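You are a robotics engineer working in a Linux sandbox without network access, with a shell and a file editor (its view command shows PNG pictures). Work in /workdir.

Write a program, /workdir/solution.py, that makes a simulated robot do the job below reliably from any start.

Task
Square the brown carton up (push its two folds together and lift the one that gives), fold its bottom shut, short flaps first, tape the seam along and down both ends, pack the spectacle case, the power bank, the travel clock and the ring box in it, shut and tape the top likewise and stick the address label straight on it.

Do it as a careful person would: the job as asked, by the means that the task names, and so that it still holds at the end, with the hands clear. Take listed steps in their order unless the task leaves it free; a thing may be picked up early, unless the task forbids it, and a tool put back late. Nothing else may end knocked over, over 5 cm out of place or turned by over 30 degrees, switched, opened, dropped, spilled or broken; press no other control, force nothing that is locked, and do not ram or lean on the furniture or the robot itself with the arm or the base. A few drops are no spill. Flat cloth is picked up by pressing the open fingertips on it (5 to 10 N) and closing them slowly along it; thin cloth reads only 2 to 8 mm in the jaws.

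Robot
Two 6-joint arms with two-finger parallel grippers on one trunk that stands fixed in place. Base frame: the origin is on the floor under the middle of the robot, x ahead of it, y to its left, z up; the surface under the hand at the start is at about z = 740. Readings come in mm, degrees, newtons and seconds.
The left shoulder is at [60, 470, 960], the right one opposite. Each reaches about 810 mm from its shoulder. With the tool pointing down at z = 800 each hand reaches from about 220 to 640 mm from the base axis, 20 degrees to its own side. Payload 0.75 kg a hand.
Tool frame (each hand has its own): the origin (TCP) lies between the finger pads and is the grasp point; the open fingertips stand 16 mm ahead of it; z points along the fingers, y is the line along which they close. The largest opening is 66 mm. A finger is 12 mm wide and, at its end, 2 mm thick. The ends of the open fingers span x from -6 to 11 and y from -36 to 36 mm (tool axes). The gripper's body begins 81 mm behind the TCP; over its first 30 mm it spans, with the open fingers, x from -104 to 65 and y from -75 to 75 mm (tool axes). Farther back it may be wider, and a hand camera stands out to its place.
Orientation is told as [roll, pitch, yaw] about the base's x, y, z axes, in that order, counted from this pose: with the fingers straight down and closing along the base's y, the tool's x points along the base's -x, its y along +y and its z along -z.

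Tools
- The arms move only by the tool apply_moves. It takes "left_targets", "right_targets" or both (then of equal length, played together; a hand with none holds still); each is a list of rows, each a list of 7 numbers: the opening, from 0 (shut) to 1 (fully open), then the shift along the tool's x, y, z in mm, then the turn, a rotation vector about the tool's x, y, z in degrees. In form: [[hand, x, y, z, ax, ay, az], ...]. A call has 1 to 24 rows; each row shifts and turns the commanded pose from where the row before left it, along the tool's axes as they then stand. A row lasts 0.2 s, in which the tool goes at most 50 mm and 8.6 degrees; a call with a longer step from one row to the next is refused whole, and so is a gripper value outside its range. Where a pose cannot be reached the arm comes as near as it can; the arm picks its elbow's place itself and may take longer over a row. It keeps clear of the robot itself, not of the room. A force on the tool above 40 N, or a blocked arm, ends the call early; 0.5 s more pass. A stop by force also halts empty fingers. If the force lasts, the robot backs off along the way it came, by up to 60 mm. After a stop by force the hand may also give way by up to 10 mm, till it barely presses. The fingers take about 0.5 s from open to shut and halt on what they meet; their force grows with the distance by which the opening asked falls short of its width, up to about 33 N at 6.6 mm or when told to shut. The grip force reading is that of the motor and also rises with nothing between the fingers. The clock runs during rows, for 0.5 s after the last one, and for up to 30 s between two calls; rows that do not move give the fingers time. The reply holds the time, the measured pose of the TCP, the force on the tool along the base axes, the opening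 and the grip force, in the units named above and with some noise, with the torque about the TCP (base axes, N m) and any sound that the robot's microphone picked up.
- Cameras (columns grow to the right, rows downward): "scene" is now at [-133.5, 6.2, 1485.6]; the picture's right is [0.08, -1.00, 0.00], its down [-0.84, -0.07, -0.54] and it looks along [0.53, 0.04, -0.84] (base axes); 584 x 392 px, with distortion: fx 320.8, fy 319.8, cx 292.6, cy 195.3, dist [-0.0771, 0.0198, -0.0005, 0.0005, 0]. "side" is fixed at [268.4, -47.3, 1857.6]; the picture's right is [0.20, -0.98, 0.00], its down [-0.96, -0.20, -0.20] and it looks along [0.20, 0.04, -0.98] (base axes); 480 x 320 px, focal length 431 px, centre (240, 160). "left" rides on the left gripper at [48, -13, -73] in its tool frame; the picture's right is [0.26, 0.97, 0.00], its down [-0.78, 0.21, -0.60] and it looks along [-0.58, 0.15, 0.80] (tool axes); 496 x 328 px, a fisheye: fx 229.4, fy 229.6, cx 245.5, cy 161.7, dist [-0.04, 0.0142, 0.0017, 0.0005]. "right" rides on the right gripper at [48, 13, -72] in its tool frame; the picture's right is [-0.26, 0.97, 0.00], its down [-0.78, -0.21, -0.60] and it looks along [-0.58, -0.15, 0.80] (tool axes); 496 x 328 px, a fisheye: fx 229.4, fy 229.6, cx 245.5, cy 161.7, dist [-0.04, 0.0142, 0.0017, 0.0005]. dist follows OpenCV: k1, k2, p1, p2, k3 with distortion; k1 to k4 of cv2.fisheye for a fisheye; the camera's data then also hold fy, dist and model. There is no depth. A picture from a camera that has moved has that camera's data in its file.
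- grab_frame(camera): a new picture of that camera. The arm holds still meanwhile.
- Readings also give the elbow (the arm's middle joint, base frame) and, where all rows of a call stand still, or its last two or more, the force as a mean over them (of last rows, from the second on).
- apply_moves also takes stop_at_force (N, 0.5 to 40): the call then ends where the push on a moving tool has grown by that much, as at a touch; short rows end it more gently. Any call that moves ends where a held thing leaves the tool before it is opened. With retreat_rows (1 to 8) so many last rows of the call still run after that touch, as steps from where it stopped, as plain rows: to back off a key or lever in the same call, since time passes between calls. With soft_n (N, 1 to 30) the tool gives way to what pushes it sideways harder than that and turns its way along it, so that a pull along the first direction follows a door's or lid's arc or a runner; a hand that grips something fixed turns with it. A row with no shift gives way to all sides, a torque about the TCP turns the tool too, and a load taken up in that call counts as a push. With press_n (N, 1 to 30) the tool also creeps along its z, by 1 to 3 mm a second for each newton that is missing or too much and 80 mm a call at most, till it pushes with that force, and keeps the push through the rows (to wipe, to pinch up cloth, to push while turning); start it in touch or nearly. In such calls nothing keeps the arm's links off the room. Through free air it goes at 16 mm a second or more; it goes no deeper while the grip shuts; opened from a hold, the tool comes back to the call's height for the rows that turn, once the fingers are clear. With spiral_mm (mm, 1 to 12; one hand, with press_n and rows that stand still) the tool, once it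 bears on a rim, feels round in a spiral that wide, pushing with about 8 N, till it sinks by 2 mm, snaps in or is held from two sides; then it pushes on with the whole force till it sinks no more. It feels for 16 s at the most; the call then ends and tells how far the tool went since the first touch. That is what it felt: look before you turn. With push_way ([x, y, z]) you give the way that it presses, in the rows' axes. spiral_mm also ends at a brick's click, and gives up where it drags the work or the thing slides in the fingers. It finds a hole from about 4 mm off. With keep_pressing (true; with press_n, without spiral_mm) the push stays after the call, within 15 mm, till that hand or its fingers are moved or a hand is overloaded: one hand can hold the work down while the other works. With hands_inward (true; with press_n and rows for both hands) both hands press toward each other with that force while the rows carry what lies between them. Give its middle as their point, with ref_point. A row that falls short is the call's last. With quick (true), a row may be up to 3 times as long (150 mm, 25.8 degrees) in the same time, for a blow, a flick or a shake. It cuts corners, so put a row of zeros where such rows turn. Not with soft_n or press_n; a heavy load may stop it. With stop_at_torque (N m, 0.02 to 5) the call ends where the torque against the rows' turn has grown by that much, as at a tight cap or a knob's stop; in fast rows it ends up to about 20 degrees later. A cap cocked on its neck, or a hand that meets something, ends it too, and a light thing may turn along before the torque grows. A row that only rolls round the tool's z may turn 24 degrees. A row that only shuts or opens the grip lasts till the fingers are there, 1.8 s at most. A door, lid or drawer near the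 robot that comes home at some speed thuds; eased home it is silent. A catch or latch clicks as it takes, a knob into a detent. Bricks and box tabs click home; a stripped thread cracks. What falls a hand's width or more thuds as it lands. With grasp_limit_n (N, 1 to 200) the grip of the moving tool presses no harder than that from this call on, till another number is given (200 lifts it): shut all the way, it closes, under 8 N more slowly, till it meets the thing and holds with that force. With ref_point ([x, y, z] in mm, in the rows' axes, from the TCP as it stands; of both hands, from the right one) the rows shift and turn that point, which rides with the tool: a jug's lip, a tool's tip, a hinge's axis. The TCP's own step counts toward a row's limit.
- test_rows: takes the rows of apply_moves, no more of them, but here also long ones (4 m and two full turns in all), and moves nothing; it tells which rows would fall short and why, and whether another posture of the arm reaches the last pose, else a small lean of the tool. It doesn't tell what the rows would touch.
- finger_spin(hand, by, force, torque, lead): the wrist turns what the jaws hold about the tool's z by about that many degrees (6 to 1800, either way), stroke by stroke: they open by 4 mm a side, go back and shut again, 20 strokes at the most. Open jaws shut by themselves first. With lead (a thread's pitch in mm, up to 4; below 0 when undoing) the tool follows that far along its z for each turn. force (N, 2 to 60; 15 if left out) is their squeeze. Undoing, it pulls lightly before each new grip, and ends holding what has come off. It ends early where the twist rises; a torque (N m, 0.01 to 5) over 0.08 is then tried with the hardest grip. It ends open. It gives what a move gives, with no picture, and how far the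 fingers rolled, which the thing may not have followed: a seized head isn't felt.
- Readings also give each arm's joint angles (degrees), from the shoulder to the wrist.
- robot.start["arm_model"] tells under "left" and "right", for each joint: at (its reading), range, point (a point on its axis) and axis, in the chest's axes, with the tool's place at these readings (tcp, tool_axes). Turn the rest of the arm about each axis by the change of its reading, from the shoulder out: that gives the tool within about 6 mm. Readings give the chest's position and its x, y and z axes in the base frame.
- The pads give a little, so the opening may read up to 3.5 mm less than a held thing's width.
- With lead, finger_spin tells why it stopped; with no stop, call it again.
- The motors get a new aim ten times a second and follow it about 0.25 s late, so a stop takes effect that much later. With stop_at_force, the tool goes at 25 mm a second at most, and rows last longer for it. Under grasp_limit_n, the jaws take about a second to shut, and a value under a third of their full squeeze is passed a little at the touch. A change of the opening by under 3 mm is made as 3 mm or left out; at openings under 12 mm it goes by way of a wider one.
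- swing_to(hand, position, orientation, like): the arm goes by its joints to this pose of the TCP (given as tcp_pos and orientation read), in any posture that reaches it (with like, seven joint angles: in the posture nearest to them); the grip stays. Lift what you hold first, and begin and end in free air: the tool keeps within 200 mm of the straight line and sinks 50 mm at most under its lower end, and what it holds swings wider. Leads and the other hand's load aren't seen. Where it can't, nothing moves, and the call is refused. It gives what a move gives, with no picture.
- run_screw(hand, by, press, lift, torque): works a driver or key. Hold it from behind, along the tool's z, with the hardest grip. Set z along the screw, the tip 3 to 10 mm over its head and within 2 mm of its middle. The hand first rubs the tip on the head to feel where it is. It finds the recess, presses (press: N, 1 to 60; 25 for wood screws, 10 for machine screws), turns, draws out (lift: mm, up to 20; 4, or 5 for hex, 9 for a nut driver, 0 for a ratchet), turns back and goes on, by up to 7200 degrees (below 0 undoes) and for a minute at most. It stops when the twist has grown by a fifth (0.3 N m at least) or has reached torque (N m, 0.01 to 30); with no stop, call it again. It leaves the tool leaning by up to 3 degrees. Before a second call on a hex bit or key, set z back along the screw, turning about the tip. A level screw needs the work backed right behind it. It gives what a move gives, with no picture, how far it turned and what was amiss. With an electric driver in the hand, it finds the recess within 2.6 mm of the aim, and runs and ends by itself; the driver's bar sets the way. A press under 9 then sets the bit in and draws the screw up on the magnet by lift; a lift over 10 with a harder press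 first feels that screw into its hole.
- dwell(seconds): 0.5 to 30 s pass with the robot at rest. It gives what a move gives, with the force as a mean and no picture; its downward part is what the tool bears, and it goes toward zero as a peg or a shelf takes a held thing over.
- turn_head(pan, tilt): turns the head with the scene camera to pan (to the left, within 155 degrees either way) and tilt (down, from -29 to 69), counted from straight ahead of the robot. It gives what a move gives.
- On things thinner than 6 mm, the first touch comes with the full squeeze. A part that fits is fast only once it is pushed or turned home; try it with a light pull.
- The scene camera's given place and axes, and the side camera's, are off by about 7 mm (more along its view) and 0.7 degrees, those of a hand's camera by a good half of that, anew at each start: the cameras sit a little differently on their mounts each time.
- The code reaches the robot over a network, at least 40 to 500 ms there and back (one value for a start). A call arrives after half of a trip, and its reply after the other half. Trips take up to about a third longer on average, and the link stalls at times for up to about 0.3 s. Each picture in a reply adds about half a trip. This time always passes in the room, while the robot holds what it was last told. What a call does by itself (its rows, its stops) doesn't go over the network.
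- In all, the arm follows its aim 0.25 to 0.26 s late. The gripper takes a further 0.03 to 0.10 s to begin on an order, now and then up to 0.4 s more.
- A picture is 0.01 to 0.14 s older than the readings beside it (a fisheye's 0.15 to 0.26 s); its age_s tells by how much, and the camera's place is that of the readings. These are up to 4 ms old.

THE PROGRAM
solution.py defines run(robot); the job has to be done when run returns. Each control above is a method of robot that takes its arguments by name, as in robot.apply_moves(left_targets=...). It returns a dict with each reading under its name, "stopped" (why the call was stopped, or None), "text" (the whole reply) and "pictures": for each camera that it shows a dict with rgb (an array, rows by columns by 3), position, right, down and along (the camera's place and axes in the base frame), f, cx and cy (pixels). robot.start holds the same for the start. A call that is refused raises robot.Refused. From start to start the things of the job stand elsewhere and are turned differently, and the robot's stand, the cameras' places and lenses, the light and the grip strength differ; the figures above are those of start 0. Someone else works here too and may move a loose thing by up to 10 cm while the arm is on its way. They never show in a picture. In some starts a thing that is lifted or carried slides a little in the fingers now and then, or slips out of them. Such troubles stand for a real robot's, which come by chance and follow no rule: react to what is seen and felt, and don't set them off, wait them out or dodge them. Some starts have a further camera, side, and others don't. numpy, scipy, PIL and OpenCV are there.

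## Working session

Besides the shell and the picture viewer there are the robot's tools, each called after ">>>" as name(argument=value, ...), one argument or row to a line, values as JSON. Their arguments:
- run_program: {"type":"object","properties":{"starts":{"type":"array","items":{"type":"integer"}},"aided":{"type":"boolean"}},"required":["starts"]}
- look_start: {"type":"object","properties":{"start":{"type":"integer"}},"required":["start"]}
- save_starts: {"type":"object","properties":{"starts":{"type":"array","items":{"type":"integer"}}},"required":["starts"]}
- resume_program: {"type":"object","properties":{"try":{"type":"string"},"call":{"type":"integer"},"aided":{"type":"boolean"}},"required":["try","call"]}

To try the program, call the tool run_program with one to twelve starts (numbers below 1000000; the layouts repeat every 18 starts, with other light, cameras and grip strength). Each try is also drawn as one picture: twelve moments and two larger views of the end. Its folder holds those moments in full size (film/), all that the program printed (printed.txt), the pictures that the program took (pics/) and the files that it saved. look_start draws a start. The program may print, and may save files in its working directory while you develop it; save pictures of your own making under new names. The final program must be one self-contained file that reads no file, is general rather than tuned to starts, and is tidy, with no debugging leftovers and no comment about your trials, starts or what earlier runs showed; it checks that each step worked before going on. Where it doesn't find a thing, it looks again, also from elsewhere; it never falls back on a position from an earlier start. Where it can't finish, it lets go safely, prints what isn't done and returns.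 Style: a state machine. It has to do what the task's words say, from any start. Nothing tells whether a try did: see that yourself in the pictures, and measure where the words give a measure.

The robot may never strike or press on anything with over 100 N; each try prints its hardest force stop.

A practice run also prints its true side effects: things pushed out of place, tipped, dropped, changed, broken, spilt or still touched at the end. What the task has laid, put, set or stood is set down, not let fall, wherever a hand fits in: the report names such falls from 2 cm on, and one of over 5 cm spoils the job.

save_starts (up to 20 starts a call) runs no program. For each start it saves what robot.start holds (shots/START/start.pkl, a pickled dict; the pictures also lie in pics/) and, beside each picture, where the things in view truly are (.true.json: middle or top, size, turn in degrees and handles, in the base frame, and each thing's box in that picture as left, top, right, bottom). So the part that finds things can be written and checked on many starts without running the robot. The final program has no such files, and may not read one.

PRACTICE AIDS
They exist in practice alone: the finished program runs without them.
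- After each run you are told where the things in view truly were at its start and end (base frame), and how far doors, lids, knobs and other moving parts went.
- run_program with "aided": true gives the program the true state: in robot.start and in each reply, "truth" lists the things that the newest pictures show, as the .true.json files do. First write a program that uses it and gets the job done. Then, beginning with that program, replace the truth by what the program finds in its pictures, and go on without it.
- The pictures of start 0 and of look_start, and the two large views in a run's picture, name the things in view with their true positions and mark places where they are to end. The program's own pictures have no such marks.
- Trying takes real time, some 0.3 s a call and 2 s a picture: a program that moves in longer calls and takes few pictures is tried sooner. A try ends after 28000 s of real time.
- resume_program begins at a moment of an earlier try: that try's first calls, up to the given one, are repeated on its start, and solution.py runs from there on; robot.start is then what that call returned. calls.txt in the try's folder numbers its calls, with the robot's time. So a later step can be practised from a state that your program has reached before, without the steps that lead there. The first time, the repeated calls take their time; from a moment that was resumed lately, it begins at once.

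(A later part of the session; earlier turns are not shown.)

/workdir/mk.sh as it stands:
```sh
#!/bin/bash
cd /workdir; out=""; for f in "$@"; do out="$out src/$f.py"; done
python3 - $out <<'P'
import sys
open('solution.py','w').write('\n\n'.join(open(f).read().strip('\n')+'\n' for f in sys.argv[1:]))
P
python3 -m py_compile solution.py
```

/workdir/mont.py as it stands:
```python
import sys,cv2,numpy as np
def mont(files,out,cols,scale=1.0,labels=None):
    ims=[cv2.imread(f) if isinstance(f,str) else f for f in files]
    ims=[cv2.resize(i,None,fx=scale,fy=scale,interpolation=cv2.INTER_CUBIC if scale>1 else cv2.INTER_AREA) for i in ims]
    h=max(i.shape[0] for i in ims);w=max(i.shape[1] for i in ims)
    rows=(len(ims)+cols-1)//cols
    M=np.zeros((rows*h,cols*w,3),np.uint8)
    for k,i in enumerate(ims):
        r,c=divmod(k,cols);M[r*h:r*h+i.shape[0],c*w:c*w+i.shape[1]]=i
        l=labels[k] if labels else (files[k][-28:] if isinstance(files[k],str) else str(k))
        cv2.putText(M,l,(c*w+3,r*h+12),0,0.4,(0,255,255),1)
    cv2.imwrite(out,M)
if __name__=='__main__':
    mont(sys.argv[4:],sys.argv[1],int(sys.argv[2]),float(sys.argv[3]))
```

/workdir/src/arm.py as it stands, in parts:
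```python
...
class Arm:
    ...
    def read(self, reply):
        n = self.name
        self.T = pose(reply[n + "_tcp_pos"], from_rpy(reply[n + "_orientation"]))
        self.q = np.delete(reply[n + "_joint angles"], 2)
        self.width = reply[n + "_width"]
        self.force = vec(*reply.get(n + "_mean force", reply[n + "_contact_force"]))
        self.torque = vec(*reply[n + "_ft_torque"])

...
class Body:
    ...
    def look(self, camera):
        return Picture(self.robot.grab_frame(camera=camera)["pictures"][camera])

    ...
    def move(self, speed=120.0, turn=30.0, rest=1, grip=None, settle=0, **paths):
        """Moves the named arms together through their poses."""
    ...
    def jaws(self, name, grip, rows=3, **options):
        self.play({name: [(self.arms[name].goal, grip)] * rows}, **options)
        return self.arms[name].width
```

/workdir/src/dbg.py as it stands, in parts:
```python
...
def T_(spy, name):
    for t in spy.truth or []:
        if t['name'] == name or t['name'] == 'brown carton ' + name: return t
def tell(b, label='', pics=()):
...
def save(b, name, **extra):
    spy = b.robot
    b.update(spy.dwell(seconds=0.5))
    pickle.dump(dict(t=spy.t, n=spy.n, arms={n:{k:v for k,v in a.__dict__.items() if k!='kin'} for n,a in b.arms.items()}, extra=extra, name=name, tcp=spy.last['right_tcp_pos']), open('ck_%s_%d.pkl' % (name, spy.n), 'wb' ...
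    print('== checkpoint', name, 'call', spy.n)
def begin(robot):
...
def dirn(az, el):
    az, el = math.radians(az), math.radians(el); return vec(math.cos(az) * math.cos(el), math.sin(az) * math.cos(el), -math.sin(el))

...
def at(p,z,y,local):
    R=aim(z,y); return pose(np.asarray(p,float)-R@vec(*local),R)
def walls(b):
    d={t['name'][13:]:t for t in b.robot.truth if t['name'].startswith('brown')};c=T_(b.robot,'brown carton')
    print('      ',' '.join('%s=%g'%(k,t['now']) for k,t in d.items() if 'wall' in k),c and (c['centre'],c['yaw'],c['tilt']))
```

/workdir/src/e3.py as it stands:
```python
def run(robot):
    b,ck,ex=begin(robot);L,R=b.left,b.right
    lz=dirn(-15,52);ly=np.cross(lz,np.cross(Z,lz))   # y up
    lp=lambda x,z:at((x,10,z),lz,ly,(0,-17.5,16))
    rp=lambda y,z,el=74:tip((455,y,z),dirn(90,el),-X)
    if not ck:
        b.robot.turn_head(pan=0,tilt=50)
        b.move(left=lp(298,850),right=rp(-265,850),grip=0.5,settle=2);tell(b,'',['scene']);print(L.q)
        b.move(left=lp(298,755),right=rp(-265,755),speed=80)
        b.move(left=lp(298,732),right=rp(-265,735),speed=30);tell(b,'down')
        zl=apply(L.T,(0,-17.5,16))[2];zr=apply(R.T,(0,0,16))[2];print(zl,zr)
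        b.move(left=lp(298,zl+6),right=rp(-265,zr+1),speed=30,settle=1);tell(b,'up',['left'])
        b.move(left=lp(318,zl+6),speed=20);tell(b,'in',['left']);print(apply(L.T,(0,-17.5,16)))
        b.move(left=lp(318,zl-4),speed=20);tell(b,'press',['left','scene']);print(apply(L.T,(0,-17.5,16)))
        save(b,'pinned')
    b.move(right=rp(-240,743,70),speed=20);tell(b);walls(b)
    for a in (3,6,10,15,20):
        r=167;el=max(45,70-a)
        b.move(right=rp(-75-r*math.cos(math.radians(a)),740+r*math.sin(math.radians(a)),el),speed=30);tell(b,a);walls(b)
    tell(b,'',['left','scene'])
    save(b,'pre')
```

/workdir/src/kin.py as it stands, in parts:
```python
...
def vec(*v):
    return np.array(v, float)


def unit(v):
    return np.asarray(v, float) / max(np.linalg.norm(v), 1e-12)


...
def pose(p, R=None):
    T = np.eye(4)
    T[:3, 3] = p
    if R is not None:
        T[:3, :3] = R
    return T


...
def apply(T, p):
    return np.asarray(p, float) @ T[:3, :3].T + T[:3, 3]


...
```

>>> run_program(
  starts=[10],
  aided=true,
)

```text
start 10: the program ran to its end; ended at 197 s after 129 calls; force stops 8, the hardest at 40 N; side effects: parcel is still touched; parcel left is still touched; picture: runs/019_start10/film.png
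truly, at the start (base frame, mm): brown carton middle [445.0, 45.0, 742.0], turned -90.0 degrees; spectacle case middle [487.0, 369.0, 757.0], turned -67.0 degrees; brown carton inside top [400.0, 45.0, 828.0], turned -90.0 degrees; power bank middle [599.0, 281.0, 751.0], turned -61.0 degrees; travel clock middle [296.0, 381.0, 753.0], turned -83.0 degrees; ring box middle [384.0, 406.0, 757.0], turned -53.0 degrees; address label middle [605.0, -410.0, 815.0], turned -90.0 degrees; brown carton front bottom flap middle [351.0, 45.0, 742.0], turned to 0.0 degrees (shut 90.0, open 0.0); brown carton back bottom flap middle [351.0, -125.0, 752.0], turned to 0.0 degrees (shut 90.0, open 0.0); brown carton left bottom flap middle [355.0, 80.0, 749.0], turned to 0.0 degrees (shut 90.0, open 0.0); brown carton left wall middle [445.0, 80.0, 749.0], turned to 2.0 degrees (shut 90.0, open 0.0); brown carton back wall middle [445.0, -125.0, 752.0], turned to 178.0 degrees (shut 90.0, open 0.0); brown carton front top flap middle [539.0, 45.0, 742.0], turned to 0.0 degrees (shut 90.0, open 0.0); brown carton left top flap middle [535.0, 80.0, 749.0], turned to 0.0 degrees (shut 90.0, open 0.0); brown carton back top flap middle [539.0, -125.0, 752.0], turned to 0.0 degrees (shut 90.0, open 0.0); red tape gun middle [411.0, -396.0, 769.0], turned 45.0 degrees
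truly, at the end (base frame, mm): brown carton middle [440.0, 17.0, 767.0], turned -91.0 degrees; spectacle case middle [487.0, 369.0, 757.0], turned -67.0 degrees; brown carton inside top [395.0, 8.0, 853.0], turned -91.0 degrees; power bank middle [599.0, 281.0, 751.0], turned -61.0 degrees; travel clock middle [296.0, 381.0, 753.0], turned -83.0 degrees; ring box middle [384.0, 406.0, 757.0], turned -53.0 degrees; address label middle [605.0, -410.0, 815.0], turned -90.0 degrees; brown carton back wall middle [436.0, -153.0, 759.0], turned to 177.2 degrees (shut 90.0, open 0.0); brown carton left wall middle [441.0, 51.0, 779.0], turned to 2.8 degrees (shut 90.0, open 0.0); brown carton back bottom flap middle [342.0, -151.0, 760.0], turned to -0.5 degrees (shut 90.0, open 0.0); brown carton back top flap middle [530.0, -156.0, 760.0], turned to -1.0 degrees (shut 90.0, open 0.0); brown carton left bottom flap middle [351.0, 53.0, 779.0], turned to -0.3 degrees (shut 90.0, open 0.0); red tape gun middle [409.0, -413.0, 769.0], turned 45.0 degrees; brown carton left top flap middle [531.0, 49.0, 779.0], turned to -0.3 degrees (shut 90.0, open 0.0); brown carton front bottom flap middle [346.0, 19.0, 768.0], turned to 0.7 degrees (shut 90.0, open 0.0); brown carton front top flap middle [534.0, 14.0, 768.0], turned to 0.6 degrees (shut 90.0, open 0.0)
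truly, parts that move: brown carton front bottom flap turns from 90 (shut) to 0 (open) degrees: 0 at the start, 0 to 1 on the way, 0.7 at the end; brown carton back bottom flap turns from 90 (shut) to 0 (open) degrees: 0 at the start, -0.5 to 0 on the way, -0.5 at the end; brown carton left bottom flap turns from 90 (shut) to 0 (open) degrees: 0 at the start, -0.3 to 0 on the way, -0.3 at the end; brown carton left wall turns from 90 (shut) to 0 (open) degrees: 2 at the start, 2 to 9.8 on the way, 2.8 at the end; brown carton back wall turns from 90 (shut) to 0 (open) degrees: 178 at the start, 170.3 to 178 on the way, 177.2 at the end; brown carton front top flap turns from 90 (shut) to 0 (open) degrees: 0 at the start, 0 to 0.7 on the way, 0.6 at the end; brown carton left top flap turns from 90 (shut) to 0 (open) degrees: 0 at the start, -0.3 to 0 on the way, -0.3 at the end; brown carton back top flap turns from 90 (shut) to 0 (open) degrees: 0 at the start, -1.3 to 0 on the way, -1 at the end
stopped: stopped in row 5 (left hand): the force on the tool passed its limit at 40 N (the readings are from after the stop); the commanded pose is now the measured one
58 0 -2 10 z [736.1 739.8   8.9] gap 419.8 [(2.0, 5.3, 1.0), (2.0, 8.5, 1.0), (2.0, 9.5, 1.6), (2.0, 11.2, 1.7)] rest 2.0 68.0
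stopped: stopped in row 4 (left hand): the force on the tool passed its limit at 40 N (the readings are from after the stop); the commanded pose is now the measured one
58 0 -2 12 z [736.2 739.9  11.6] gap 416.4 [(2.0, 5.1, 1.2), (2.0, 7.7, 1.7), (2.0, 10.8, 2.5), (2.0, 11.5, 3.8)] rest 2.0 65.0
stopped: stopped in row 4 (left hand): the force on the tool passed its limit at 40 N (the readings are from after the stop); the commanded pose is now the measured one
58 0 -2 8 z [736.3 740.2   8.1] gap 416.6 [(2.0, 6.4, 0.9), (2.0, 8.1, 1.5), (2.0, 9.7, 1.3), (2.0, 11.1, 2.4)] rest 2.0 59.0
stopped: stopped in row 6 (left hand): the force on the tool passed its limit at 40 N (the readings are from after the stop); the commanded pose is now the measured one
52 0 -2 10 z [735.2 740.    8.4] gap 415.8 [(2.0, 4.5, 0.9), (2.0, 6.3, 0.9), (4.0, 6.6, 0.9), (4.1, 7.0, 0.6)] rest 2.0 111.0
64 0 -2 10 z [737.9 739.8   9.5] gap 414.2 [(2.0, 6.1, 0.8), (2.0, 8.0, 1.2), (2.0, 10.4, 1.6), (2.0, 11.7, 2.6)] rest 2.0 113.0
stopped: stopped in row 5 (left hand): the force on the tool passed its limit at 40 N (the readings are from after the stop); the commanded pose is now the measured one
stopped: stopped in row 5 (left hand): the force on the tool passed its limit at 40 N (the readings are from after the stop); the commanded pose is now the measured one
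70 1 -2 10 z [739.3 740.1   5.9] gap 469.3 [(4.3, 8.6, 0.6), (4.3, 9.2, 0.6), (9.3, 10.4, 0.6), (9.8, 11.1, 0.5)] rest 3.9 52.0
stopped: stopped in row 7 (left hand): the force on the tool passed its limit at 40 N (the readings are from after the stop); the commanded pose is now the measured one
stopped: stopped in row 7 (left hand): the force on the tool passed its limit at 40 N (the readings are from after the stop); the commanded pose is now the measured one
70 1 3 10 z [739.2 739.8   4.9] gap 468.9 [(4.7, 9.5, 1.0), (4.7, 10.4, 0.8), (9.0, 11.4, 1.2), (9.7, 11.9, 1.6)] rest 4.0 51.0
70 1 5 10 z [739.1 746.8   9.8] gap 403.5 [(2.8, 5.8, 1.6), (2.8, 8.7, 1.8), (2.8, 11.0, 2.3), (2.8, 14.0, 3.1)] rest 2.8 51.0
```

```bash
cd /workdir; cat > src/e6.py <<'E'
def run(robot):
    b,ck,ex=begin(robot);L,R=b.left,b.right
    b.robot.turn_head(pan=0,tilt=50)
    RT=(0,-33,16)
    def lp(y,z): return at((435,y,z),dirn(-90,el),X if k=='H' else Y,LT)
    def rp(y,z,el=78): return at((435,y,z),dirn(90,el),Y,RT)
    def tips(): return apply(L.T,LT),apply(R.T,RT)
    y0=45
    for k,el,w,h in (('V',60,0,10),('V',60,0,12),('V',60,0,8),('H',67,0,10),('V',54,0,10),('V',72,1,10)):
        LT=(-6,0,16) if k=='H' else (0,33*w,16)
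        b.jaws('left',w)
        b.move(left=lp(y0+145,800),right=rp(y0-315,800),turn=40)
        b.move(left=lp(y0+145,755),right=rp(y0-315,755),speed=80)
        b.move(left=lp(y0+145,750),right=rp(y0-315,735),speed=30)
        b.move(left=lp(y0+145,731+6*(k=='H')),speed=30)
        zl,zr=[t[2] for t in tips()];yl=tips()[0][1]
        b.move(right=rp(y0-315,zr+h),speed=30)
        b.move(right=rp(y0-300,zr+h),speed=30)
        hh=tips()[1][2]-zr;h2=h+(h-hh)*.7
        y=y0-300
        while y-tips()[1][1]<6:
            y+=6;b.move(right=rp(y,zr+h2),speed=30)
        yr=tips()[1][1];out=[]
        hh=tips()[1][2]-zr
        for f,up in ((7,0),(7,8),(11,9),(15,10),(22,10)):
            L.push=vec(0,-f*.6,-10);R.push=vec(0,f,0)
            b.move(left=lp(yl,zl),right=rp(yr,zr+h2+up),speed=20,rest=4)
            if f==7 and up==0: b.look('left');b.look('right');b.look('scene')
            out.append((T_(b.robot,'left wall')['now'],round(tips()[1][2]-zr-hh,1),round(tips()[0][2]-zl,1)))
        L.push=vec(0,0,0);R.push=vec(0,0,0)
        b.move(left=lp(yl,zl),right=rp(yr,zr+h),speed=20,rest=4)
        b.move(left=lp(yl,zl+3),right=rp(y0-330,760),speed=40)
        b.move(left=lp(yl-y+y0-280,zl+3),speed=40);b.move(left=lp(y0+145,760),speed=40);b.look('scene')
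        y0=T_(b.robot,'left wall')['centre'][1]-35
        print(k,el,w,h,'z',vec(zl,zr,hh),'gap %.1f'%(yl-yr),[tuple(map(float,o)) for o in out[1:]],'rest',T_(b.robot,'left wall')['now'],y0)
E
./mk.sh kin cam arm dbg e6
```

```text
(no output)
```

>>> run_program(
  starts=[10],
  aided=true,
)

```text
start 10: the program ran to its end; ended at 224 s after 165 calls; force stops 0; side effects: none; picture: runs/020_start10/film.png
truly, at the start (base frame, mm): brown carton middle [445.0, 45.0, 742.0], turned -90.0 degrees; spectacle case middle [487.0, 369.0, 757.0], turned -67.0 degrees; brown carton inside top [400.0, 45.0, 828.0], turned -90.0 degrees; power bank middle [599.0, 281.0, 751.0], turned -61.0 degrees; travel clock middle [296.0, 381.0, 753.0], turned -83.0 degrees; ring box middle [384.0, 406.0, 757.0], turned -53.0 degrees; address label middle [605.0, -410.0, 815.0], turned -90.0 degrees; brown carton front bottom flap middle [351.0, 45.0, 742.0], turned to 0.0 degrees (shut 90.0, open 0.0); brown carton back bottom flap middle [351.0, -125.0, 752.0], turned to 0.0 degrees (shut 90.0, open 0.0); brown carton left bottom flap middle [355.0, 80.0, 749.0], turned to 0.0 degrees (shut 90.0, open 0.0); brown carton left wall middle [445.0, 80.0, 749.0], turned to 2.0 degrees (shut 90.0, open 0.0); brown carton back wall middle [445.0, -125.0, 752.0], turned to 178.0 degrees (shut 90.0, open 0.0); brown carton front top flap middle [539.0, 45.0, 742.0], turned to 0.0 degrees (shut 90.0, open 0.0); brown carton left top flap middle [535.0, 80.0, 749.0], turned to 0.0 degrees (shut 90.0, open 0.0); brown carton back top flap middle [539.0, -125.0, 752.0], turned to 0.0 degrees (shut 90.0, open 0.0); red tape gun middle [411.0, -396.0, 769.0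], turned 45.0 degrees
truly, at the end (base frame, mm): brown carton middle [463.0, 84.0, 742.0], turned -91.0 degrees; spectacle case middle [487.0, 369.0, 757.0], turned -67.0 degrees; brown carton inside top [419.0, 85.0, 828.0], turned -91.0 degrees; power bank middle [599.0, 281.0, 751.0], turned -61.0 degrees; travel clock middle [296.0, 381.0, 753.0], turned -83.0 degrees; ring box middle [384.0, 406.0, 757.0], turned -53.0 degrees; address label middle [605.0, -410.0, 815.0], turned -90.0 degrees; brown carton left wall middle [464.0, 119.0, 749.0], turned to 2.0 degrees (shut 90.0, open 0.0); brown carton right wall middle [459.0, -121.0, 745.0], turned to 2.0 degrees (shut 90.0, open 0.0); brown carton left bottom flap middle [374.0, 121.0, 749.0], turned to 0.0 degrees (shut 90.0, open 0.0); brown carton right bottom flap middle [369.0, -119.0, 745.0], turned to -0.0 degrees (shut 90.0, open 0.0); brown carton back wall middle [460.0, -86.0, 752.0], turned to 178.0 degrees (shut 90.0, open 0.0); brown carton front bottom flap middle [369.0, 86.0, 742.0], turned to 0.1 degrees (shut 90.0, open 0.0); brown carton left top flap middle [554.0, 118.0, 749.0], turned to 0.0 degrees (shut 90.0, open 0.0); brown carton back bottom flap middle [366.0, -84.0, 752.0], turned to 0.0 degrees (shut 90.0, open 0.0); brown carton right top flap middle [549.0, -122.0, 745.0], turned to 0.3 degrees (shut 90.0, open 0.0)
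truly, parts that move: brown carton front bottom flap turns from 90 (shut) to 0 (open) degrees: 0 at the start, 0 to 0.1 on the way, 0.1 at the end; brown carton back bottom flap turns from 90 (shut) to 0 (open) degrees: 0 at the start, 0 to 0 on the way, 0 at the end; brown carton left bottom flap turns from 90 (shut) to 0 (open) degrees: 0 at the start, 0 to 0 on the way, 0 at the end; brown carton left wall turns from 90 (shut) to 0 (open) degrees: 2 at the start, 2 to 4.5 on the way, 2 at the end; brown carton back wall turns from 90 (shut) to 0 (open) degrees: 178 at the start, 175.5 to 178 on the way, 178 at the end; brown carton front top flap turns from 90 (shut) to 0 (open) degrees: 0 at the start, 0 to 0.3 on the way, 0.3 at the end; brown carton left top flap turns from 90 (shut) to 0 (open) degrees: 0 at the start, 0 to 0 on the way, 0 at the end; brown carton back top flap turns from 90 (shut) to 0 (open) degrees: 0 at the start, 0 to 0 on the way, 0 at the end
V 60 0 10 z [736.5 739.7   9.7] gap 410.2 [(2.0, 2.9, 0.7), (2.0, 3.4, 0.5), (2.0, 4.5, 0.6), (4.3, 5.1, 0.5)] rest 2.0 55.0
V 60 0 12 z [736.3 739.8  11.2] gap 410.1 [(2.0, 4.6, 0.6), (2.0, 5.7, 0.7), (2.0, 6.2, 0.6), (4.5, 7.0, 0.7)] rest 2.0 63.0
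V 60 0 8 z [736.3 739.8   6.7] gap 410.3 [(2.0, 4.3, 0.4), (2.0, 4.9, 0.4), (2.0, 6.4, 0.6), (2.0, 6.9, 0.6)] rest 2.0 72.0
H 67 0 10 z [743.1 739.8   9.2] gap 405.7 [(2.0, 4.1, 0.5), (2.0, 5.0, 0.5), (3.5, 5.5, 0.3), (4.0, 6.5, 0.3)] rest 2.0 77.0
V 54 0 10 z [735.  739.7  10. ] gap 411.7 [(2.0, 3.8, 0.6), (2.0, 4.4, 0.5), (2.0, 5.2, 0.6), (2.9, 5.7, 0.7)] rest 2.0 81.0
V 72 1 10 z [739.2 739.9   9.7] gap 406.7 [(2.0, 2.7, 0.6), (2.0, 3.1, 0.6), (3.2, 3.8, 1.0), (3.5, 4.4, 0.9)] rest 2.0 84.0
```

```bash
cd /workdir
cat > src/e7.py <<'E'
def run(robot):
    b,ck,ex=begin(robot);L,R=b.left,b.right
    b.robot.turn_head(pan=0,tilt=50)
    RT=(0,-33,16);LT=(-6,0,16)
    def lp(y,z,el=67): return at((440,y,z),dirn(-90,el),X,LT)
    def rp(y,z,el=78): return at((440,y,z),dirn(90,el),Y,RT)
    def tips(): return apply(L.T,LT),apply(R.T,RT)
    y0=45;h=10
    b.jaws('left',0)
    b.move(left=lp(y0+135,800),right=rp(y0-315,800),turn=40);b.look('scene')
    b.move(left=lp(y0+135,755),right=rp(y0-315,755),speed=80)
    b.move(left=lp(y0+135,737),right=rp(y0-315,735),speed=30)
    zl,zr=[t[2] for t in tips()];yl=tips()[0][1]
    b.move(right=rp(y0-315,zr+h),speed=30)
    b.move(right=rp(y0-300,zr+h),speed=30)
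    hh=tips()[1][2]-zr;h2=h+(h-hh)*.7
    y=y0-300
    while y-tips()[1][1]<6:
        y+=6;b.move(right=rp(y,zr+h2),speed=30)
    yr=tips()[1][1]
    def arc(a,r=0):
        el=78-max(0,a-60)*.4;s,c=math.sin(math.radians(a)),math.cos(math.radians(a))
        return rp(yr+170*(1-c)-r*s,zr+h2-3+170*s-r*c,el=el)
    def go(a,f,pr=True):
        d=unit(vec(0,240+170*math.cos(math.radians(a)),-170*math.sin(math.radians(a))))
        L.push=vec(0,-f*d[1]*.6,-10);R.push=f*d
        b.move(left=lp(yl,zl+min(3,a/20),el=max(42,67-max(0,a-20)*.6)),right=arc(a),speed=40,rest=3)
        if pr: print(a,f,tips()[1],R.force,end='');walls(b)
    for a,f in((2,24),(5,24),(12,20),(22,14),(35,12),(50,10)): go(a,f)
    if T_(b.robot,'left wall')['now']<30: return
    save(b,'a50')
    for A in (50,70,90,110):
        a0=T_(b.robot,'left wall')['now']
        for a in range(50,A+1,10): go(a,6,a==A)
        b.look('scene')
        L.push=vec(0,0,-8);R.push=np.zeros(3)
        b.move(right=[arc(q) for q in range(A,4,-5)],speed=60,rest=2);print('back',end='');walls(b)
        b.robot.dwell(seconds=8);walls(b);b.look('scene')
        a0=T_(b.robot,'left wall')['now']
        b.move(right=[arc(q) for q in range(5,int(a0),5)]+[arc(a0)],speed=60,rest=2)
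        for a in range(int(a0)+5,50,10): go(a,12,False)
    tell(b,'end',['left','right','scene'])
E
./mk.sh kin cam arm dbg e7
```

```text
(no output)
```

>>> run_program(
  starts=[10],
  aided=true,
)

```text
start 10: the program ran to its end; ended at 162 s after 78 calls; force stops 1, the hardest at 40 N; side effects: parcel right is still touched; parcel back is still touched; parcel left is still touched; picture: runs/021_start10/film.png
truly, at the start (base frame, mm): brown carton middle [445.0, 45.0, 742.0], turned -90.0 degrees; spectacle case middle [487.0, 369.0, 757.0], turned -67.0 degrees; brown carton inside top [400.0, 45.0, 828.0], turned -90.0 degrees; power bank middle [599.0, 281.0, 751.0], turned -61.0 degrees; travel clock middle [296.0, 381.0, 753.0], turned -83.0 degrees; ring box middle [384.0, 406.0, 757.0], turned -53.0 degrees; address label middle [605.0, -410.0, 815.0], turned -90.0 degrees; brown carton front bottom flap middle [351.0, 45.0, 742.0], turned to 0.0 degrees (shut 90.0, open 0.0); brown carton back bottom flap middle [351.0, -125.0, 752.0], turned to 0.0 degrees (shut 90.0, open 0.0); brown carton left bottom flap middle [355.0, 80.0, 749.0], turned to 0.0 degrees (shut 90.0, open 0.0); brown carton left wall middle [445.0, 80.0, 749.0], turned to 2.0 degrees (shut 90.0, open 0.0); brown carton back wall middle [445.0, -125.0, 752.0], turned to 178.0 degrees (shut 90.0, open 0.0); brown carton front top flap middle [539.0, 45.0, 742.0], turned to 0.0 degrees (shut 90.0, open 0.0); brown carton left top flap middle [535.0, 80.0, 749.0], turned to 0.0 degrees (shut 90.0, open 0.0); brown carton back top flap middle [539.0, -125.0, 752.0], turned to 0.0 degrees (shut 90.0, open 0.0); red tape gun middle [411.0, -396.0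, 769.0], turned 45.0 degrees
truly, at the end (base frame, mm): brown carton middle [452.0, 63.0, 742.0], turned -92.0 degrees; spectacle case middle [487.0, 369.0, 757.0], turned -67.0 degrees; brown carton inside top [408.0, 65.0, 828.0], turned -92.0 degrees; power bank middle [599.0, 281.0, 751.0], turned -61.0 degrees; travel clock middle [296.0, 381.0, 753.0], turned -83.0 degrees; ring box middle [384.0, 406.0, 757.0], turned -53.0 degrees; address label middle [605.0, -410.0, 815.0], turned -90.0 degrees; brown carton left wall middle [455.0, 133.0, 812.0], turned to 52.6 degrees (shut 90.0, open 0.0); brown carton right wall middle [445.0, -110.0, 810.0], turned to 52.6 degrees (shut 90.0, open 0.0); brown carton back wall middle [448.0, -40.0, 881.0], turned to 127.4 degrees (shut 90.0, open 0.0); brown carton left bottom flap middle [365.0, 137.0, 812.0], turned to 0.0 degrees (shut 90.0, open 0.0); brown carton right bottom flap middle [355.0, -106.0, 810.0], turned to -0.0 degrees (shut 90.0, open 0.0); brown carton back bottom flap middle [354.0, -36.0, 881.0], turned to 0.0 degrees (shut 90.0, open 0.0); brown carton left top flap middle [545.0, 129.0, 812.0], turned to 0.0 degrees (shut 90.0, open 0.0); brown carton right top flap middle [535.0, -114.0, 810.0], turned to -0.0 degrees (shut 90.0, open 0.0); brown carton back top flap middle [542.0, -44.0, 881.0], turned to 0.0 degrees (shut 90.0, open 0.0)
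truly, parts that move: brown carton front bottom flap turns from 90 (shut) to 0 (open) degrees: 0 at the start, 0 to 0 on the way, 0 at the end; brown carton back bottom flap turns from 90 (shut) to 0 (open) degrees: 0 at the start, 0 to 0 on the way, 0 at the end; brown carton left bottom flap turns from 90 (shut) to 0 (open) degrees: 0 at the start, 0 to 0 on the way, 0 at the end; brown carton left wall turns from 90 (shut) to 0 (open) degrees: 2 at the start, 2 to 124.7 on the way, 52.6 at the end; brown carton back wall turns from 90 (shut) to 0 (open) degrees: 178 at the start, 55.3 to 178 on the way, 127.4 at the end; brown carton front top flap turns from 90 (shut) to 0 (open) degrees: 0 at the start, 0 to 0.6 on the way, 0.5 at the end; brown carton left top flap turns from 90 (shut) to 0 (open) degrees: 0 at the start, 0 to 0 on the way, 0 at the end; brown carton back top flap turns from 90 (shut) to 0 (open) degrees: 0 at the start, 0 to 0 on the way, 0 at the end
2 24 [ 437.7 -218.6  748.8] [ 10.5 -15.6  -3. ]       left wall=2 back wall=178 ([450.0, 71.0, 742.0], -91.0, 0)
5 24 [ 432.5 -217.5  752.8] [ -2.3 -23.6  -8.8]       left wall=3 back wall=177 ([449.0, 72.0, 743.0], -92.0, 0)
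12 20 [ 434.  -214.3  774.7] [ -2.5 -19.6  -7.1]       left wall=10.7 back wall=169.3 ([449.0, 72.0, 742.0], -91.0, 0)
22 14 [ 435.  -204.8  807.9] [ -2.6 -13.   -5.4]       left wall=22.5 back wall=157.5 ([449.0, 72.0, 742.0], -91.0, 0)
35 12 [ 436.4 -185.4  843.8] [ -2.2 -11.4  -2.9]       left wall=36.8 back wall=143.2 ([450.0, 72.0, 743.0], -91.0, 1)
50 10 [ 435.9 -154.8  877.8] [-11.2 -14.8   1.6]       left wall=53.8 back wall=126.2 ([451.0, 69.0, 744.0], -92.0, 1)
== checkpoint a50 call 22
50 6 [ 436.2 -154.8  877.8] [-9.1 -9.9  1.7]       left wall=53.7 back wall=126.3 ([451.0, 69.0, 744.0], -92.0, 1)
back       back wall=173.5 left wall=6.5 ([451.0, 67.0, 744.0], -91.0, 1)
       back wall=174.2 left wall=5.8 ([452.0, 66.0, 744.0], -91.0, 1)
70 6 [ 436.5 -105.7  904.9] [-13.  -14.3  -2. ]       left wall=73.3 back wall=106.7 ([453.0, 67.0, 745.0], -93.0, 2)
back       back wall=172.9 left wall=7.1 ([454.0, 66.0, 744.0], -92.0, 1)
       back wall=173.6 left wall=6.4 ([455.0, 66.0, 744.0], -92.0, 1)
90 6 [434.5 -47.5 914.5] [-11.5 -12.8  -1.1]       left wall=93.5 back wall=86.5 ([451.0, 66.0, 746.0], -95.0, 2)
back       right wall=7.5 back wall=172.5 left wall=7.5 ([456.0, 67.0, 744.0], -92.0, 1)
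       right wall=6.9 back wall=173.1 left wall=6.9 ([456.0, 66.0, 744.0], -92.0, 1)
stopped: stopped in row 7 (right hand): the force on the tool passed its limit at 40 N (the readings are from after the stop); the commanded pose is now the measured one
110 6 [453.8 -17.3 893.2] [-16.4 -36.    0.5]       left wall=124.7 back wall=55.3 ([462.0, 21.0, 755.0], -91.0, 6)
back       right wall=16 back wall=164 left wall=16 ([456.0, 67.0, 762.0], -91.0, 10)
       right wall=9.4 back wall=170.6 left wall=9.4 ([456.0, 69.0, 742.0], -92.0, 0)
#78 t161 end | l [440. 195. 755.] lag[ 0.  1. -0.] F[ 5.  4. 11.] w0 | r [ 433. -132.  889.] lag[  7. -13.  -0.] F[-5. -6. -3.] w66
       lw=52.6 rw=52.6 kw=127.4 lbf=0 rbf=-0 kbf=0 ltf=0 rtf=-0 ktf=0 in ([408.0, 65.0, 828.0], -92.0) fw ([452.0, 63.0, 742.0], -92.0, 0)
```

```bash
cd /workdir; python3 - <<'E'
s=open('src/e7.py').read()
i=s.index("    y0=45;h=10");j=s.index("    def arc")
body=s[i:j]
s=s[:i]+"    if not ck:\n"+"".join("    "+l+"\n" for l in body.splitlines())+"    else: yl,yr,zl,zr,h2=180.4,-220.5,743.1,739.8,10\n"+s[j:]
s=s.replace("    b.robot.turn_head(pan=0,tilt=50)\n","")
i=s.index("    for a,f in((2,24)")
s=s[:i]+'''    b.look('scene')
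    for A,hold in ((86,5),(86,30),(100,20)):
        for a in list(range(50,A,10))+[A]: go(a,6,a==A)
        b.robot.dwell(seconds=hold);print('held',hold,R.force,end='');walls(b)
        L.push=vec(0,0,-8);R.push=np.zeros(3)
        for q in (70,50,30,5):
            b.move(right=[arc(q+10),arc(q)],speed=60,rest=2);print(' back',q,T_(b.robot,'left wall')['now'],end='')
        b.robot.dwell(seconds=5);walls(b);b.look('scene')
        a0=T_(b.robot,'left wall')['now']
        b.move(right=[arc(q) for q in range(5,int(a0),5)]+[arc(a0-3)],speed=60,rest=2)
        for a in range(int(a0)+5,50,10): go(a,12,False)
'''
open('src/e7.py','w').write(s)
E
./mk.sh kin cam arm dbg e7
```

```text
(no output)
```

>>> resume_program(
  try="runs/021_start10",
  call=22,
  aided=true,
)

```text
start 10: the program ran to its end; ended at 195 s after 53 calls; force stops 0; side effects: parcel right is still touched; parcel back is still touched; parcel left is still touched; picture: runs/022_start10/film.png
truly, at the start (base frame, mm): brown carton middle [445.0, 45.0, 742.0], turned -90.0 degrees; spectacle case middle [487.0, 369.0, 757.0], turned -67.0 degrees; brown carton inside top [400.0, 45.0, 828.0], turned -90.0 degrees; power bank middle [599.0, 281.0, 751.0], turned -61.0 degrees; travel clock middle [296.0, 381.0, 753.0], turned -83.0 degrees; ring box middle [384.0, 406.0, 757.0], turned -53.0 degrees; address label middle [605.0, -410.0, 815.0], turned -90.0 degrees; brown carton front bottom flap middle [351.0, 45.0, 742.0], turned to 0.0 degrees (shut 90.0, open 0.0); brown carton back bottom flap middle [351.0, -125.0, 752.0], turned to 0.0 degrees (shut 90.0, open 0.0); brown carton left bottom flap middle [355.0, 80.0, 749.0], turned to 0.0 degrees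 (shut 90.0, open 0.0); brown carton left wall middle [445.0, 80.0, 749.0], turned to 2.0 degrees (shut 90.0, open 0.0); brown carton back wall middle [445.0, -125.0, 752.0], turned to 178.0 degrees (shut 90.0, open 0.0); brown carton front top flap middle [539.0, 45.0, 742.0], turned to 0.0 degrees (shut 90.0, open 0.0); brown carton left top flap middle [535.0, 80.0, 749.0], turned to 0.0 degrees (shut 90.0, open 0.0); brown carton back top flap middle [539.0, -125.0, 752.0], turned to 0.0 degrees (shut 90.0, open 0.0); red tape gun middle [411.0, -396.0, 769.0], turned 45.0 degrees
truly, at the end (base frame, mm): brown carton middle [456.0, 66.0, 742.0], turned -93.0 degrees; spectacle case middle [487.0, 369.0, 757.0], turned -67.0 degrees; brown carton inside top [411.0, 69.0, 828.0], turned -93.0 degrees; power bank middle [599.0, 281.0, 751.0], turned -61.0 degrees; travel clock middle [296.0, 381.0, 753.0], turned -83.0 degrees; ring box middle [384.0, 406.0, 757.0], turned -53.0 degrees; address label middle [605.0, -410.0, 815.0], turned -90.0 degrees; brown carton right wall middle [448.0, -110.0, 807.0], turned to 49.1 degrees (shut 90.0, open 0.0); brown carton left wall middle [459.0, 132.0, 809.0], turned to 49.1 degrees (shut 90.0, open 0.0); brown carton back wall middle [451.0, -44.0, 874.0], turned to 130.9 degrees (shut 90.0, open 0.0); brown carton right bottom flap middle [358.0, -106.0, 807.0], turned to -0.0 degrees (shut 90.0, open 0.0); brown carton left bottom flap middle [369.0, 136.0, 809.0], turned to 0.0 degrees (shut 90.0, open 0.0); brown carton back bottom flap middle [357.0, -40.0, 874.0], turned to 0.0 degrees (shut 90.0, open 0.0); brown carton right top flap middle [538.0, -114.0, 807.0], turned to -0.0 degrees (shut 90.0, open 0.0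); brown carton left top flap middle [549.0, 128.0, 809.0], turned to 0.0 degrees (shut 90.0, open 0.0); brown carton back top flap middle [544.0, -49.0, 874.0], turned to 0.0 degrees (shut 90.0, open 0.0)
truly, parts that move: brown carton front bottom flap turns from 90 (shut) to 0 (open) degrees: 0 at the start, 0 to 0.6 on the way, 0.4 at the end; brown carton back bottom flap turns from 90 (shut) to 0 (open) degrees: 0 at the start, 0 to 0 on the way, 0 at the end; brown carton left bottom flap turns from 90 (shut) to 0 (open) degrees: 0 at the start, 0 to 0 on the way, 0 at the end; brown carton left wall turns from 90 (shut) to 0 (open) degrees: 2 at the start, 2 to 107.6 on the way, 49.1 at the end; brown carton back wall turns from 90 (shut) to 0 (open) degrees: 178 at the start, 72.4 to 178 on the way, 130.9 at the end; brown carton front top flap turns from 90 (shut) to 0 (open) degrees: 0 at the start, 0 to 0.7 on the way, 0.4 at the end; brown carton left top flap turns from 90 (shut) to 0 (open) degrees: 0 at the start, 0 to 0 on the way, 0 at the end; brown carton back top flap turns from 90 (shut) to 0 (open) degrees: 0 at the start, 0 to 0 on the way, 0 at the end
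resumed /workdir/runs/021_start10/ck_a50_22.pkl
86 6 [435.  -58.2 913.2] [-13.1 -14.8  -1.8]       left wall=89.9 back wall=90.1 ([450.0, 67.0, 745.0], -93.0, 2)
held 5 [-13.1 -14.8  -1.8]       left wall=90.3 back wall=89.7 ([450.0, 67.0, 746.0], -93.0, 2)
 back 70 71.5 back 50 51.8 back 30 31.8 back 5 7.1       back wall=173.4 left wall=6.5 ([453.0, 67.0, 744.0], -92.0, 1)
86 6 [434.7 -58.8 913.6] [-12.6 -14.   -1. ]       left wall=89.9 back wall=90.1 ([452.0, 66.0, 745.0], -94.0, 2)
held 30 [-12.6 -14.   -1. ]       left wall=91.5 back wall=88.5 ([451.0, 66.0, 745.0], -94.0, 2)
 back 70 71.3 back 50 51.4 back 30 32.6 back 5 6.9       back wall=173.5 left wall=6.5 ([456.0, 67.0, 744.0], -92.0, 1)
100 6 [444.7 -30.8 910.7] [-13.2 -25.4   2.8]       left wall=102.8 back wall=77.2 ([456.0, 57.0, 746.0], -92.0, 2)
held 20 [-13.2 -25.4   2.8]       left wall=107.6 back wall=72.4 ([457.0, 48.0, 748.0], -92.0, 3)
 back 70 77.8 back 50 50.2 back 30 30.7 back 5 5.8       back wall=172.4 left wall=7.6 ([458.0, 69.0, 742.0], -92.0, 0)
```

```bash
cd /workdir; python3 - <<'E'
s=open('src/e7.py').read()
i=s.index("    for A,hold in")
s=s[:i]+'''    a0=50
    for A,hold in ((50,1),(70,1),(86,1),(86,15),(98,1)):
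        for a in list(range(a0,A,10))+[A]: go(a,6,a==A)
        b.robot.dwell(seconds=hold)
        L.push=vec(0,0,-8);R.push=np.zeros(3)
        T=R.goal;P=[pose(T[:3,3]+vec(0,-15,20),T[:3,:3]),pose(T[:3,3]+vec(0,-130,40),T[:3,:3])]
        b.move(right=P,speed=40,rest=2);print('   free',end='');walls(b)
        b.robot.dwell(seconds=5);print('   5s',end='');walls(b);b.look('scene')
        a0=int(T_(b.robot,'left wall')['now'])-3
        T=arc(a0);b.move(right=[pose(T[:3,3]+vec(0,-30,60),T[:3,:3]),pose(T[:3,3]+vec(0,-30,0),T[:3,:3]),T],speed=60,rest=2)
'''
open('src/e7.py','w').write(s)
E
./mk.sh kin cam arm dbg e7
```

```text
(no output)
```

>>> resume_program(
  try="runs/021_start10",
  call=22,
  aided=true,
)

```text
start 10: the program ran to its end; ended at 195 s after 59 calls; force stops 0; side effects: parcel right is still touched; picture: runs/023_start10/film.png
truly, at the start (base frame, mm): brown carton middle [445.0, 45.0, 742.0], turned -90.0 degrees; spectacle case middle [487.0, 369.0, 757.0], turned -67.0 degrees; brown carton inside top [400.0, 45.0, 828.0], turned -90.0 degrees; power bank middle [599.0, 281.0, 751.0], turned -61.0 degrees; travel clock middle [296.0, 381.0, 753.0], turned -83.0 degrees; ring box middle [384.0, 406.0, 757.0], turned -53.0 degrees; address label middle [605.0, -410.0, 815.0], turned -90.0 degrees; brown carton front bottom flap middle [351.0, 45.0, 742.0], turned to 0.0 degrees (shut 90.0, open 0.0); brown carton back bottom flap middle [351.0, -125.0, 752.0], turned to 0.0 degrees (shut 90.0, open 0.0); brown carton left bottom flap middle [355.0, 80.0, 749.0], turned to 0.0 degrees (shut 90.0, open 0.0); brown carton left wall middle [445.0, 80.0, 749.0], turned to 2.0 degrees (shut 90.0, open 0.0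); brown carton back wall middle [445.0, -125.0, 752.0], turned to 178.0 degrees (shut 90.0, open 0.0); brown carton front top flap middle [539.0, 45.0, 742.0], turned to 0.0 degrees (shut 90.0, open 0.0); brown carton left top flap middle [535.0, 80.0, 749.0], turned to 0.0 degrees (shut 90.0, open 0.0); brown carton back top flap middle [539.0, -125.0, 752.0], turned to 0.0 degrees (shut 90.0, open 0.0); red tape gun middle [411.0, -396.0, 769.0], turned 45.0 degrees
truly, at the end (base frame, mm): brown carton middle [442.0, 63.0, 742.0], turned -93.0 degrees; spectacle case middle [487.0, 369.0, 757.0], turned -67.0 degrees; brown carton inside top [397.0, 65.0, 828.0], turned -93.0 degrees; power bank middle [599.0, 281.0, 751.0], turned -61.0 degrees; travel clock middle [296.0, 381.0, 753.0], turned -83.0 degrees; ring box middle [384.0, 406.0, 757.0], turned -53.0 degrees; address label middle [605.0, -410.0, 815.0], turned -90.0 degrees; brown carton right wall middle [431.0, -124.0, 796.0], turned to 39.0 degrees (shut 90.0, open 0.0); brown carton left wall middle [445.0, 118.0, 799.0], turned to 39.0 degrees (shut 90.0, open 0.0); brown carton back wall middle [434.0, -69.0, 853.0], turned to 141.0 degrees (shut 90.0, open 0.0); brown carton right top flap middle [521.0, -129.0, 795.0], turned to -0.2 degrees (shut 90.0, open 0.0); brown carton right bottom flap middle [342.0, -119.0, 796.0], turned to -0.2 degrees (shut 90.0, open 0.0); brown carton left bottom flap middle [355.0, 123.0, 799.0], turned to 0.0 degrees (shut 90.0, open 0.0); brown carton back top flap middle [528.0, -74.0, 852.0], turned to 0.1 degrees (shut 90.0, open 0.0); brown carton left top flap middle [534.0, 113.0, 799.0], turned to -0.0 degrees (shut 90.0, open 0.0); brown carton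 back bottom flap middle [341.0, -64.0, 852.0], turned to 0.1 degrees (shut 90.0, open 0.0)
truly, parts that move: brown carton front bottom flap turns from 90 (shut) to 0 (open) degrees: 0 at the start, 0 to 0.7 on the way, 0.3 at the end; brown carton back bottom flap turns from 90 (shut) to 0 (open) degrees: 0 at the start, 0 to 0.1 on the way, 0.1 at the end; brown carton left bottom flap turns from 90 (shut) to 0 (open) degrees: 0 at the start, 0 to 0 on the way, 0 at the end; brown carton left wall turns from 90 (shut) to 0 (open) degrees: 2 at the start, 2 to 97.4 on the way, 39 at the end; brown carton back wall turns from 90 (shut) to 0 (open) degrees: 178 at the start, 82.6 to 178 on the way, 141 at the end; brown carton front top flap turns from 90 (shut) to 0 (open) degrees: 0 at the start, 0 to 0.8 on the way, 0.3 at the end; brown carton left top flap turns from 90 (shut) to 0 (open) degrees: 0 at the start, 0 to 0 on the way, -0 at the end; brown carton back top flap turns from 90 (shut) to 0 (open) degrees: 0 at the start, 0 to 0.1 on the way, 0.1 at the end
resumed /workdir/runs/021_start10/ck_a50_22.pkl
50 6 [ 437.3 -154.5  878.2] [-13.7 -14.4   4.1]       left wall=53.9 back wall=126.1 right wall=53.9 ([451.0, 69.0, 744.0], -92.0, 1)
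   free       left wall=11.8 right wall=11.8 back wall=168.2 ([448.0, 62.0, 742.0], -93.0, 0)
   5s       left wall=11.8 right wall=11.8 back wall=168.2 ([448.0, 62.0, 742.0], -93.0, 0)
70 6 [ 433.7 -105.   901.7] [ -9.3 -10.9  -0.1]       left wall=73.9 back wall=106.2 right wall=73.8 ([443.0, 62.0, 743.0], -95.0, 1)
   free       left wall=18.2 back wall=161.8 right wall=18.2 ([445.0, 57.0, 742.0], -93.0, 0)
   5s       left wall=18.2 back wall=161.8 right wall=18.2 ([445.0, 57.0, 742.0], -93.0, 0)
86 6 [433.9 -58.7 912.2] [ -9.2 -10.7  -0.3]       left wall=90 back wall=90 right wall=90 ([439.0, 60.0, 746.0], -95.0, 2)
   free       left wall=30.3 back wall=149.7 right wall=30.3 ([444.0, 62.0, 742.0], -93.0, 0)
   5s       left wall=30.3 back wall=149.7 right wall=30.3 ([444.0, 62.0, 742.0], -93.0, 0)
86 6 [433.8 -58.5 909.4] [-12.5 -14.1  -1.3]       left wall=90.8 back wall=89.2 right wall=90.8 ([438.0, 60.0, 745.0], -95.0, 1)
   free       left wall=34.7 back wall=145.3 right wall=34.7 ([442.0, 61.0, 742.0], -93.0, 0)
   5s       left wall=34.7 back wall=145.3 right wall=34.7 ([442.0, 61.0, 742.0], -93.0, 0)
98 6 [443.8 -37.4 904.4] [-12.1 -23.3  -0.6]       left wall=97.4 back wall=82.6 right wall=97.4 ([443.0, 64.0, 743.0], -93.0, 0)
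   free       left wall=38.9 back wall=141.1 right wall=38.9 ([442.0, 61.0, 742.0], -93.0, 0)
   5s       left wall=38.9 back wall=141.1 right wall=38.9 ([442.0, 61.0, 742.0], -93.0, 0)
```

```bash
cd /workdir
for r in 005 006 007 008; do ls runs/${r}_start1/pics/*right.png | tr '\n' ' '; echo; done; ls v
```

```text
runs/005_start1/pics/000_right.png runs/005_start1/pics/022_right.png 
runs/006_start1/pics/000_right.png runs/006_start1/pics/010_right.png runs/006_start1/pics/015_right.png runs/006_start1/pics/019_right.png runs/006_start1/pics/021_right.png runs/006_start1/pics/024_right.png runs/006_start1/pics/028_right.png 
runs/007_start1/pics/000_right.png runs/007_start1/pics/010_right.png runs/007_start1/pics/016_right.png runs/007_start1/pics/020_right.png runs/007_start1/pics/022_right.png runs/007_start1/pics/025_right.png runs/007_start1/pics/031_right.png 
runs/008_start1/pics/000_right.png runs/008_start1/pics/016_right.png runs/008_start1/pics/022_right.png 
a.png
b.png
c.png
m.png
```

```bash
cd /workdir; python3 mont.py v/m.png 3 1.2 runs/006_start1/pics/{010,015,019,021,024,028}_right.png
```

```text
(no output)
```

View /workdir/v/m.png

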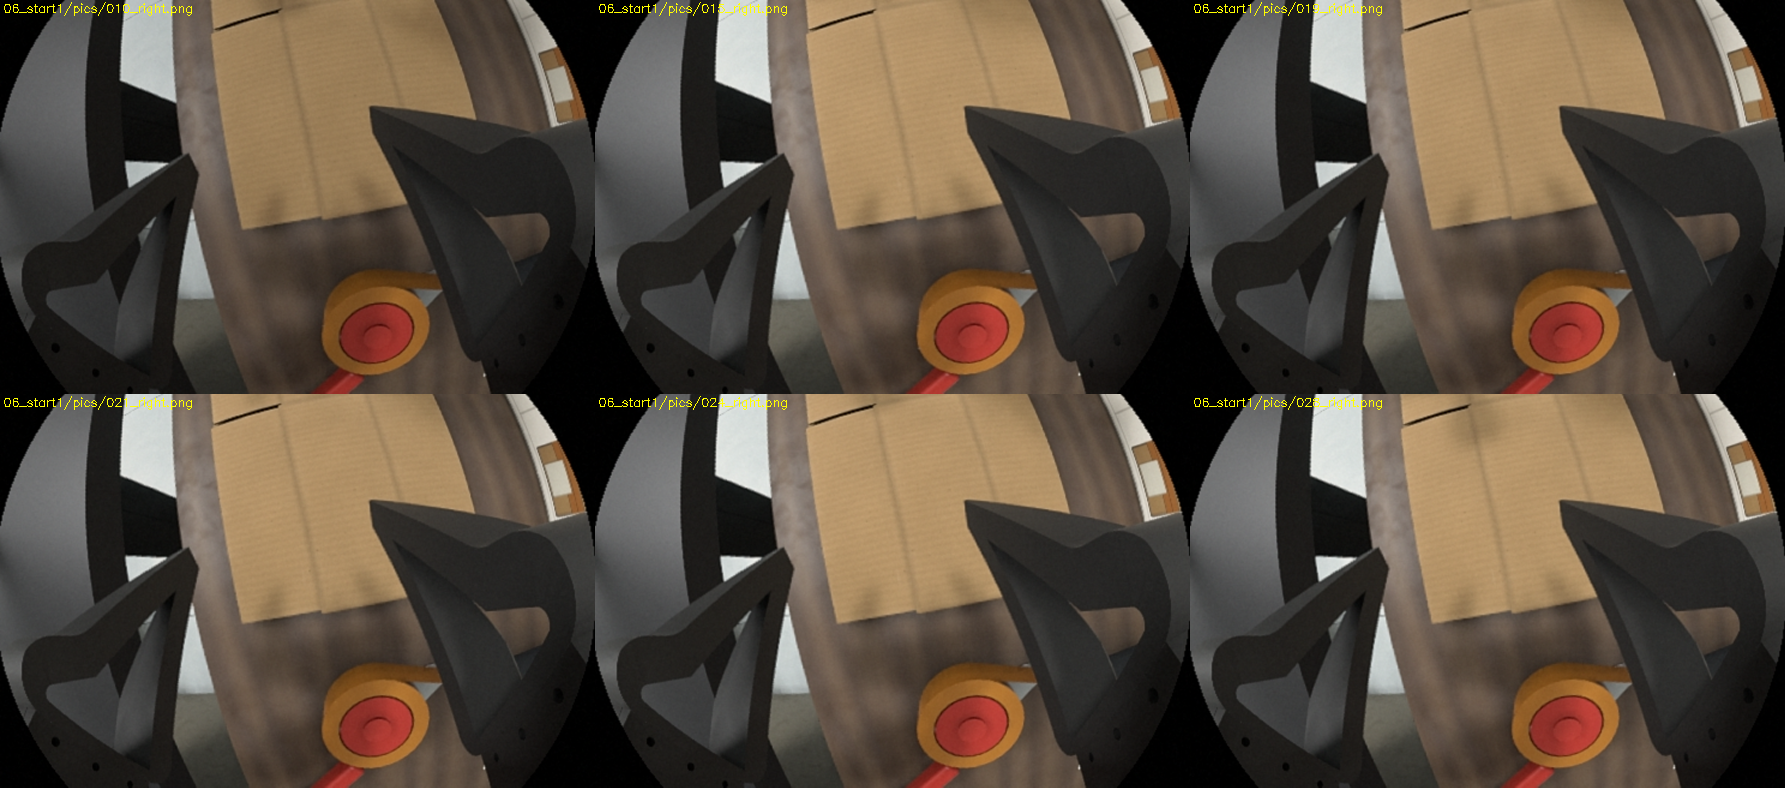

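```bash
cd /workdir; ls runs/003_start1/pics/*right.png runs/004_start1/pics/*right.png| tr '\n' ' '; python3 mont.py v/m.png 3 1.2 runs/007_start1/pics/{010,016,020,022,025,031}_right.png
```

```text
runs/003_start1/pics/000_right.png runs/003_start1/pics/055_right.png runs/003_start1/pics/058_right.png runs/003_start1/pics/061_right.png runs/003_start1/pics/063_right.png runs/003_start1/pics/066_right.png runs/003_start1/pics/068_right.png runs/003_start1/pics/071_right.png runs/003_start1/pics/073_right.png runs/004_start1/pics/000_right.png runs/004_start1/pics/046_right.png runs/004_start1/pics/049_right.png runs/004_start1/pics/051_right.png runs/004_start1/pics/054_right.png runs/004_start1/pics/056_right.png runs/004_start1/pics/059_right.png runs/004_start1/pics/061_right.png runs/004_start1/pics/064_right.png runs/004_start1/pics/066_right.png runs/004_start1/pics/069_right.png runs/004_start1/pics/071_right.png runs/004_start1/pics/074_right.png runs/004_start1/pics/076_right.png runs/004_start1/pics/079_right.png runs/004_start1/pics/081_right.png runs/004_start1/pics/084_right.png 
```

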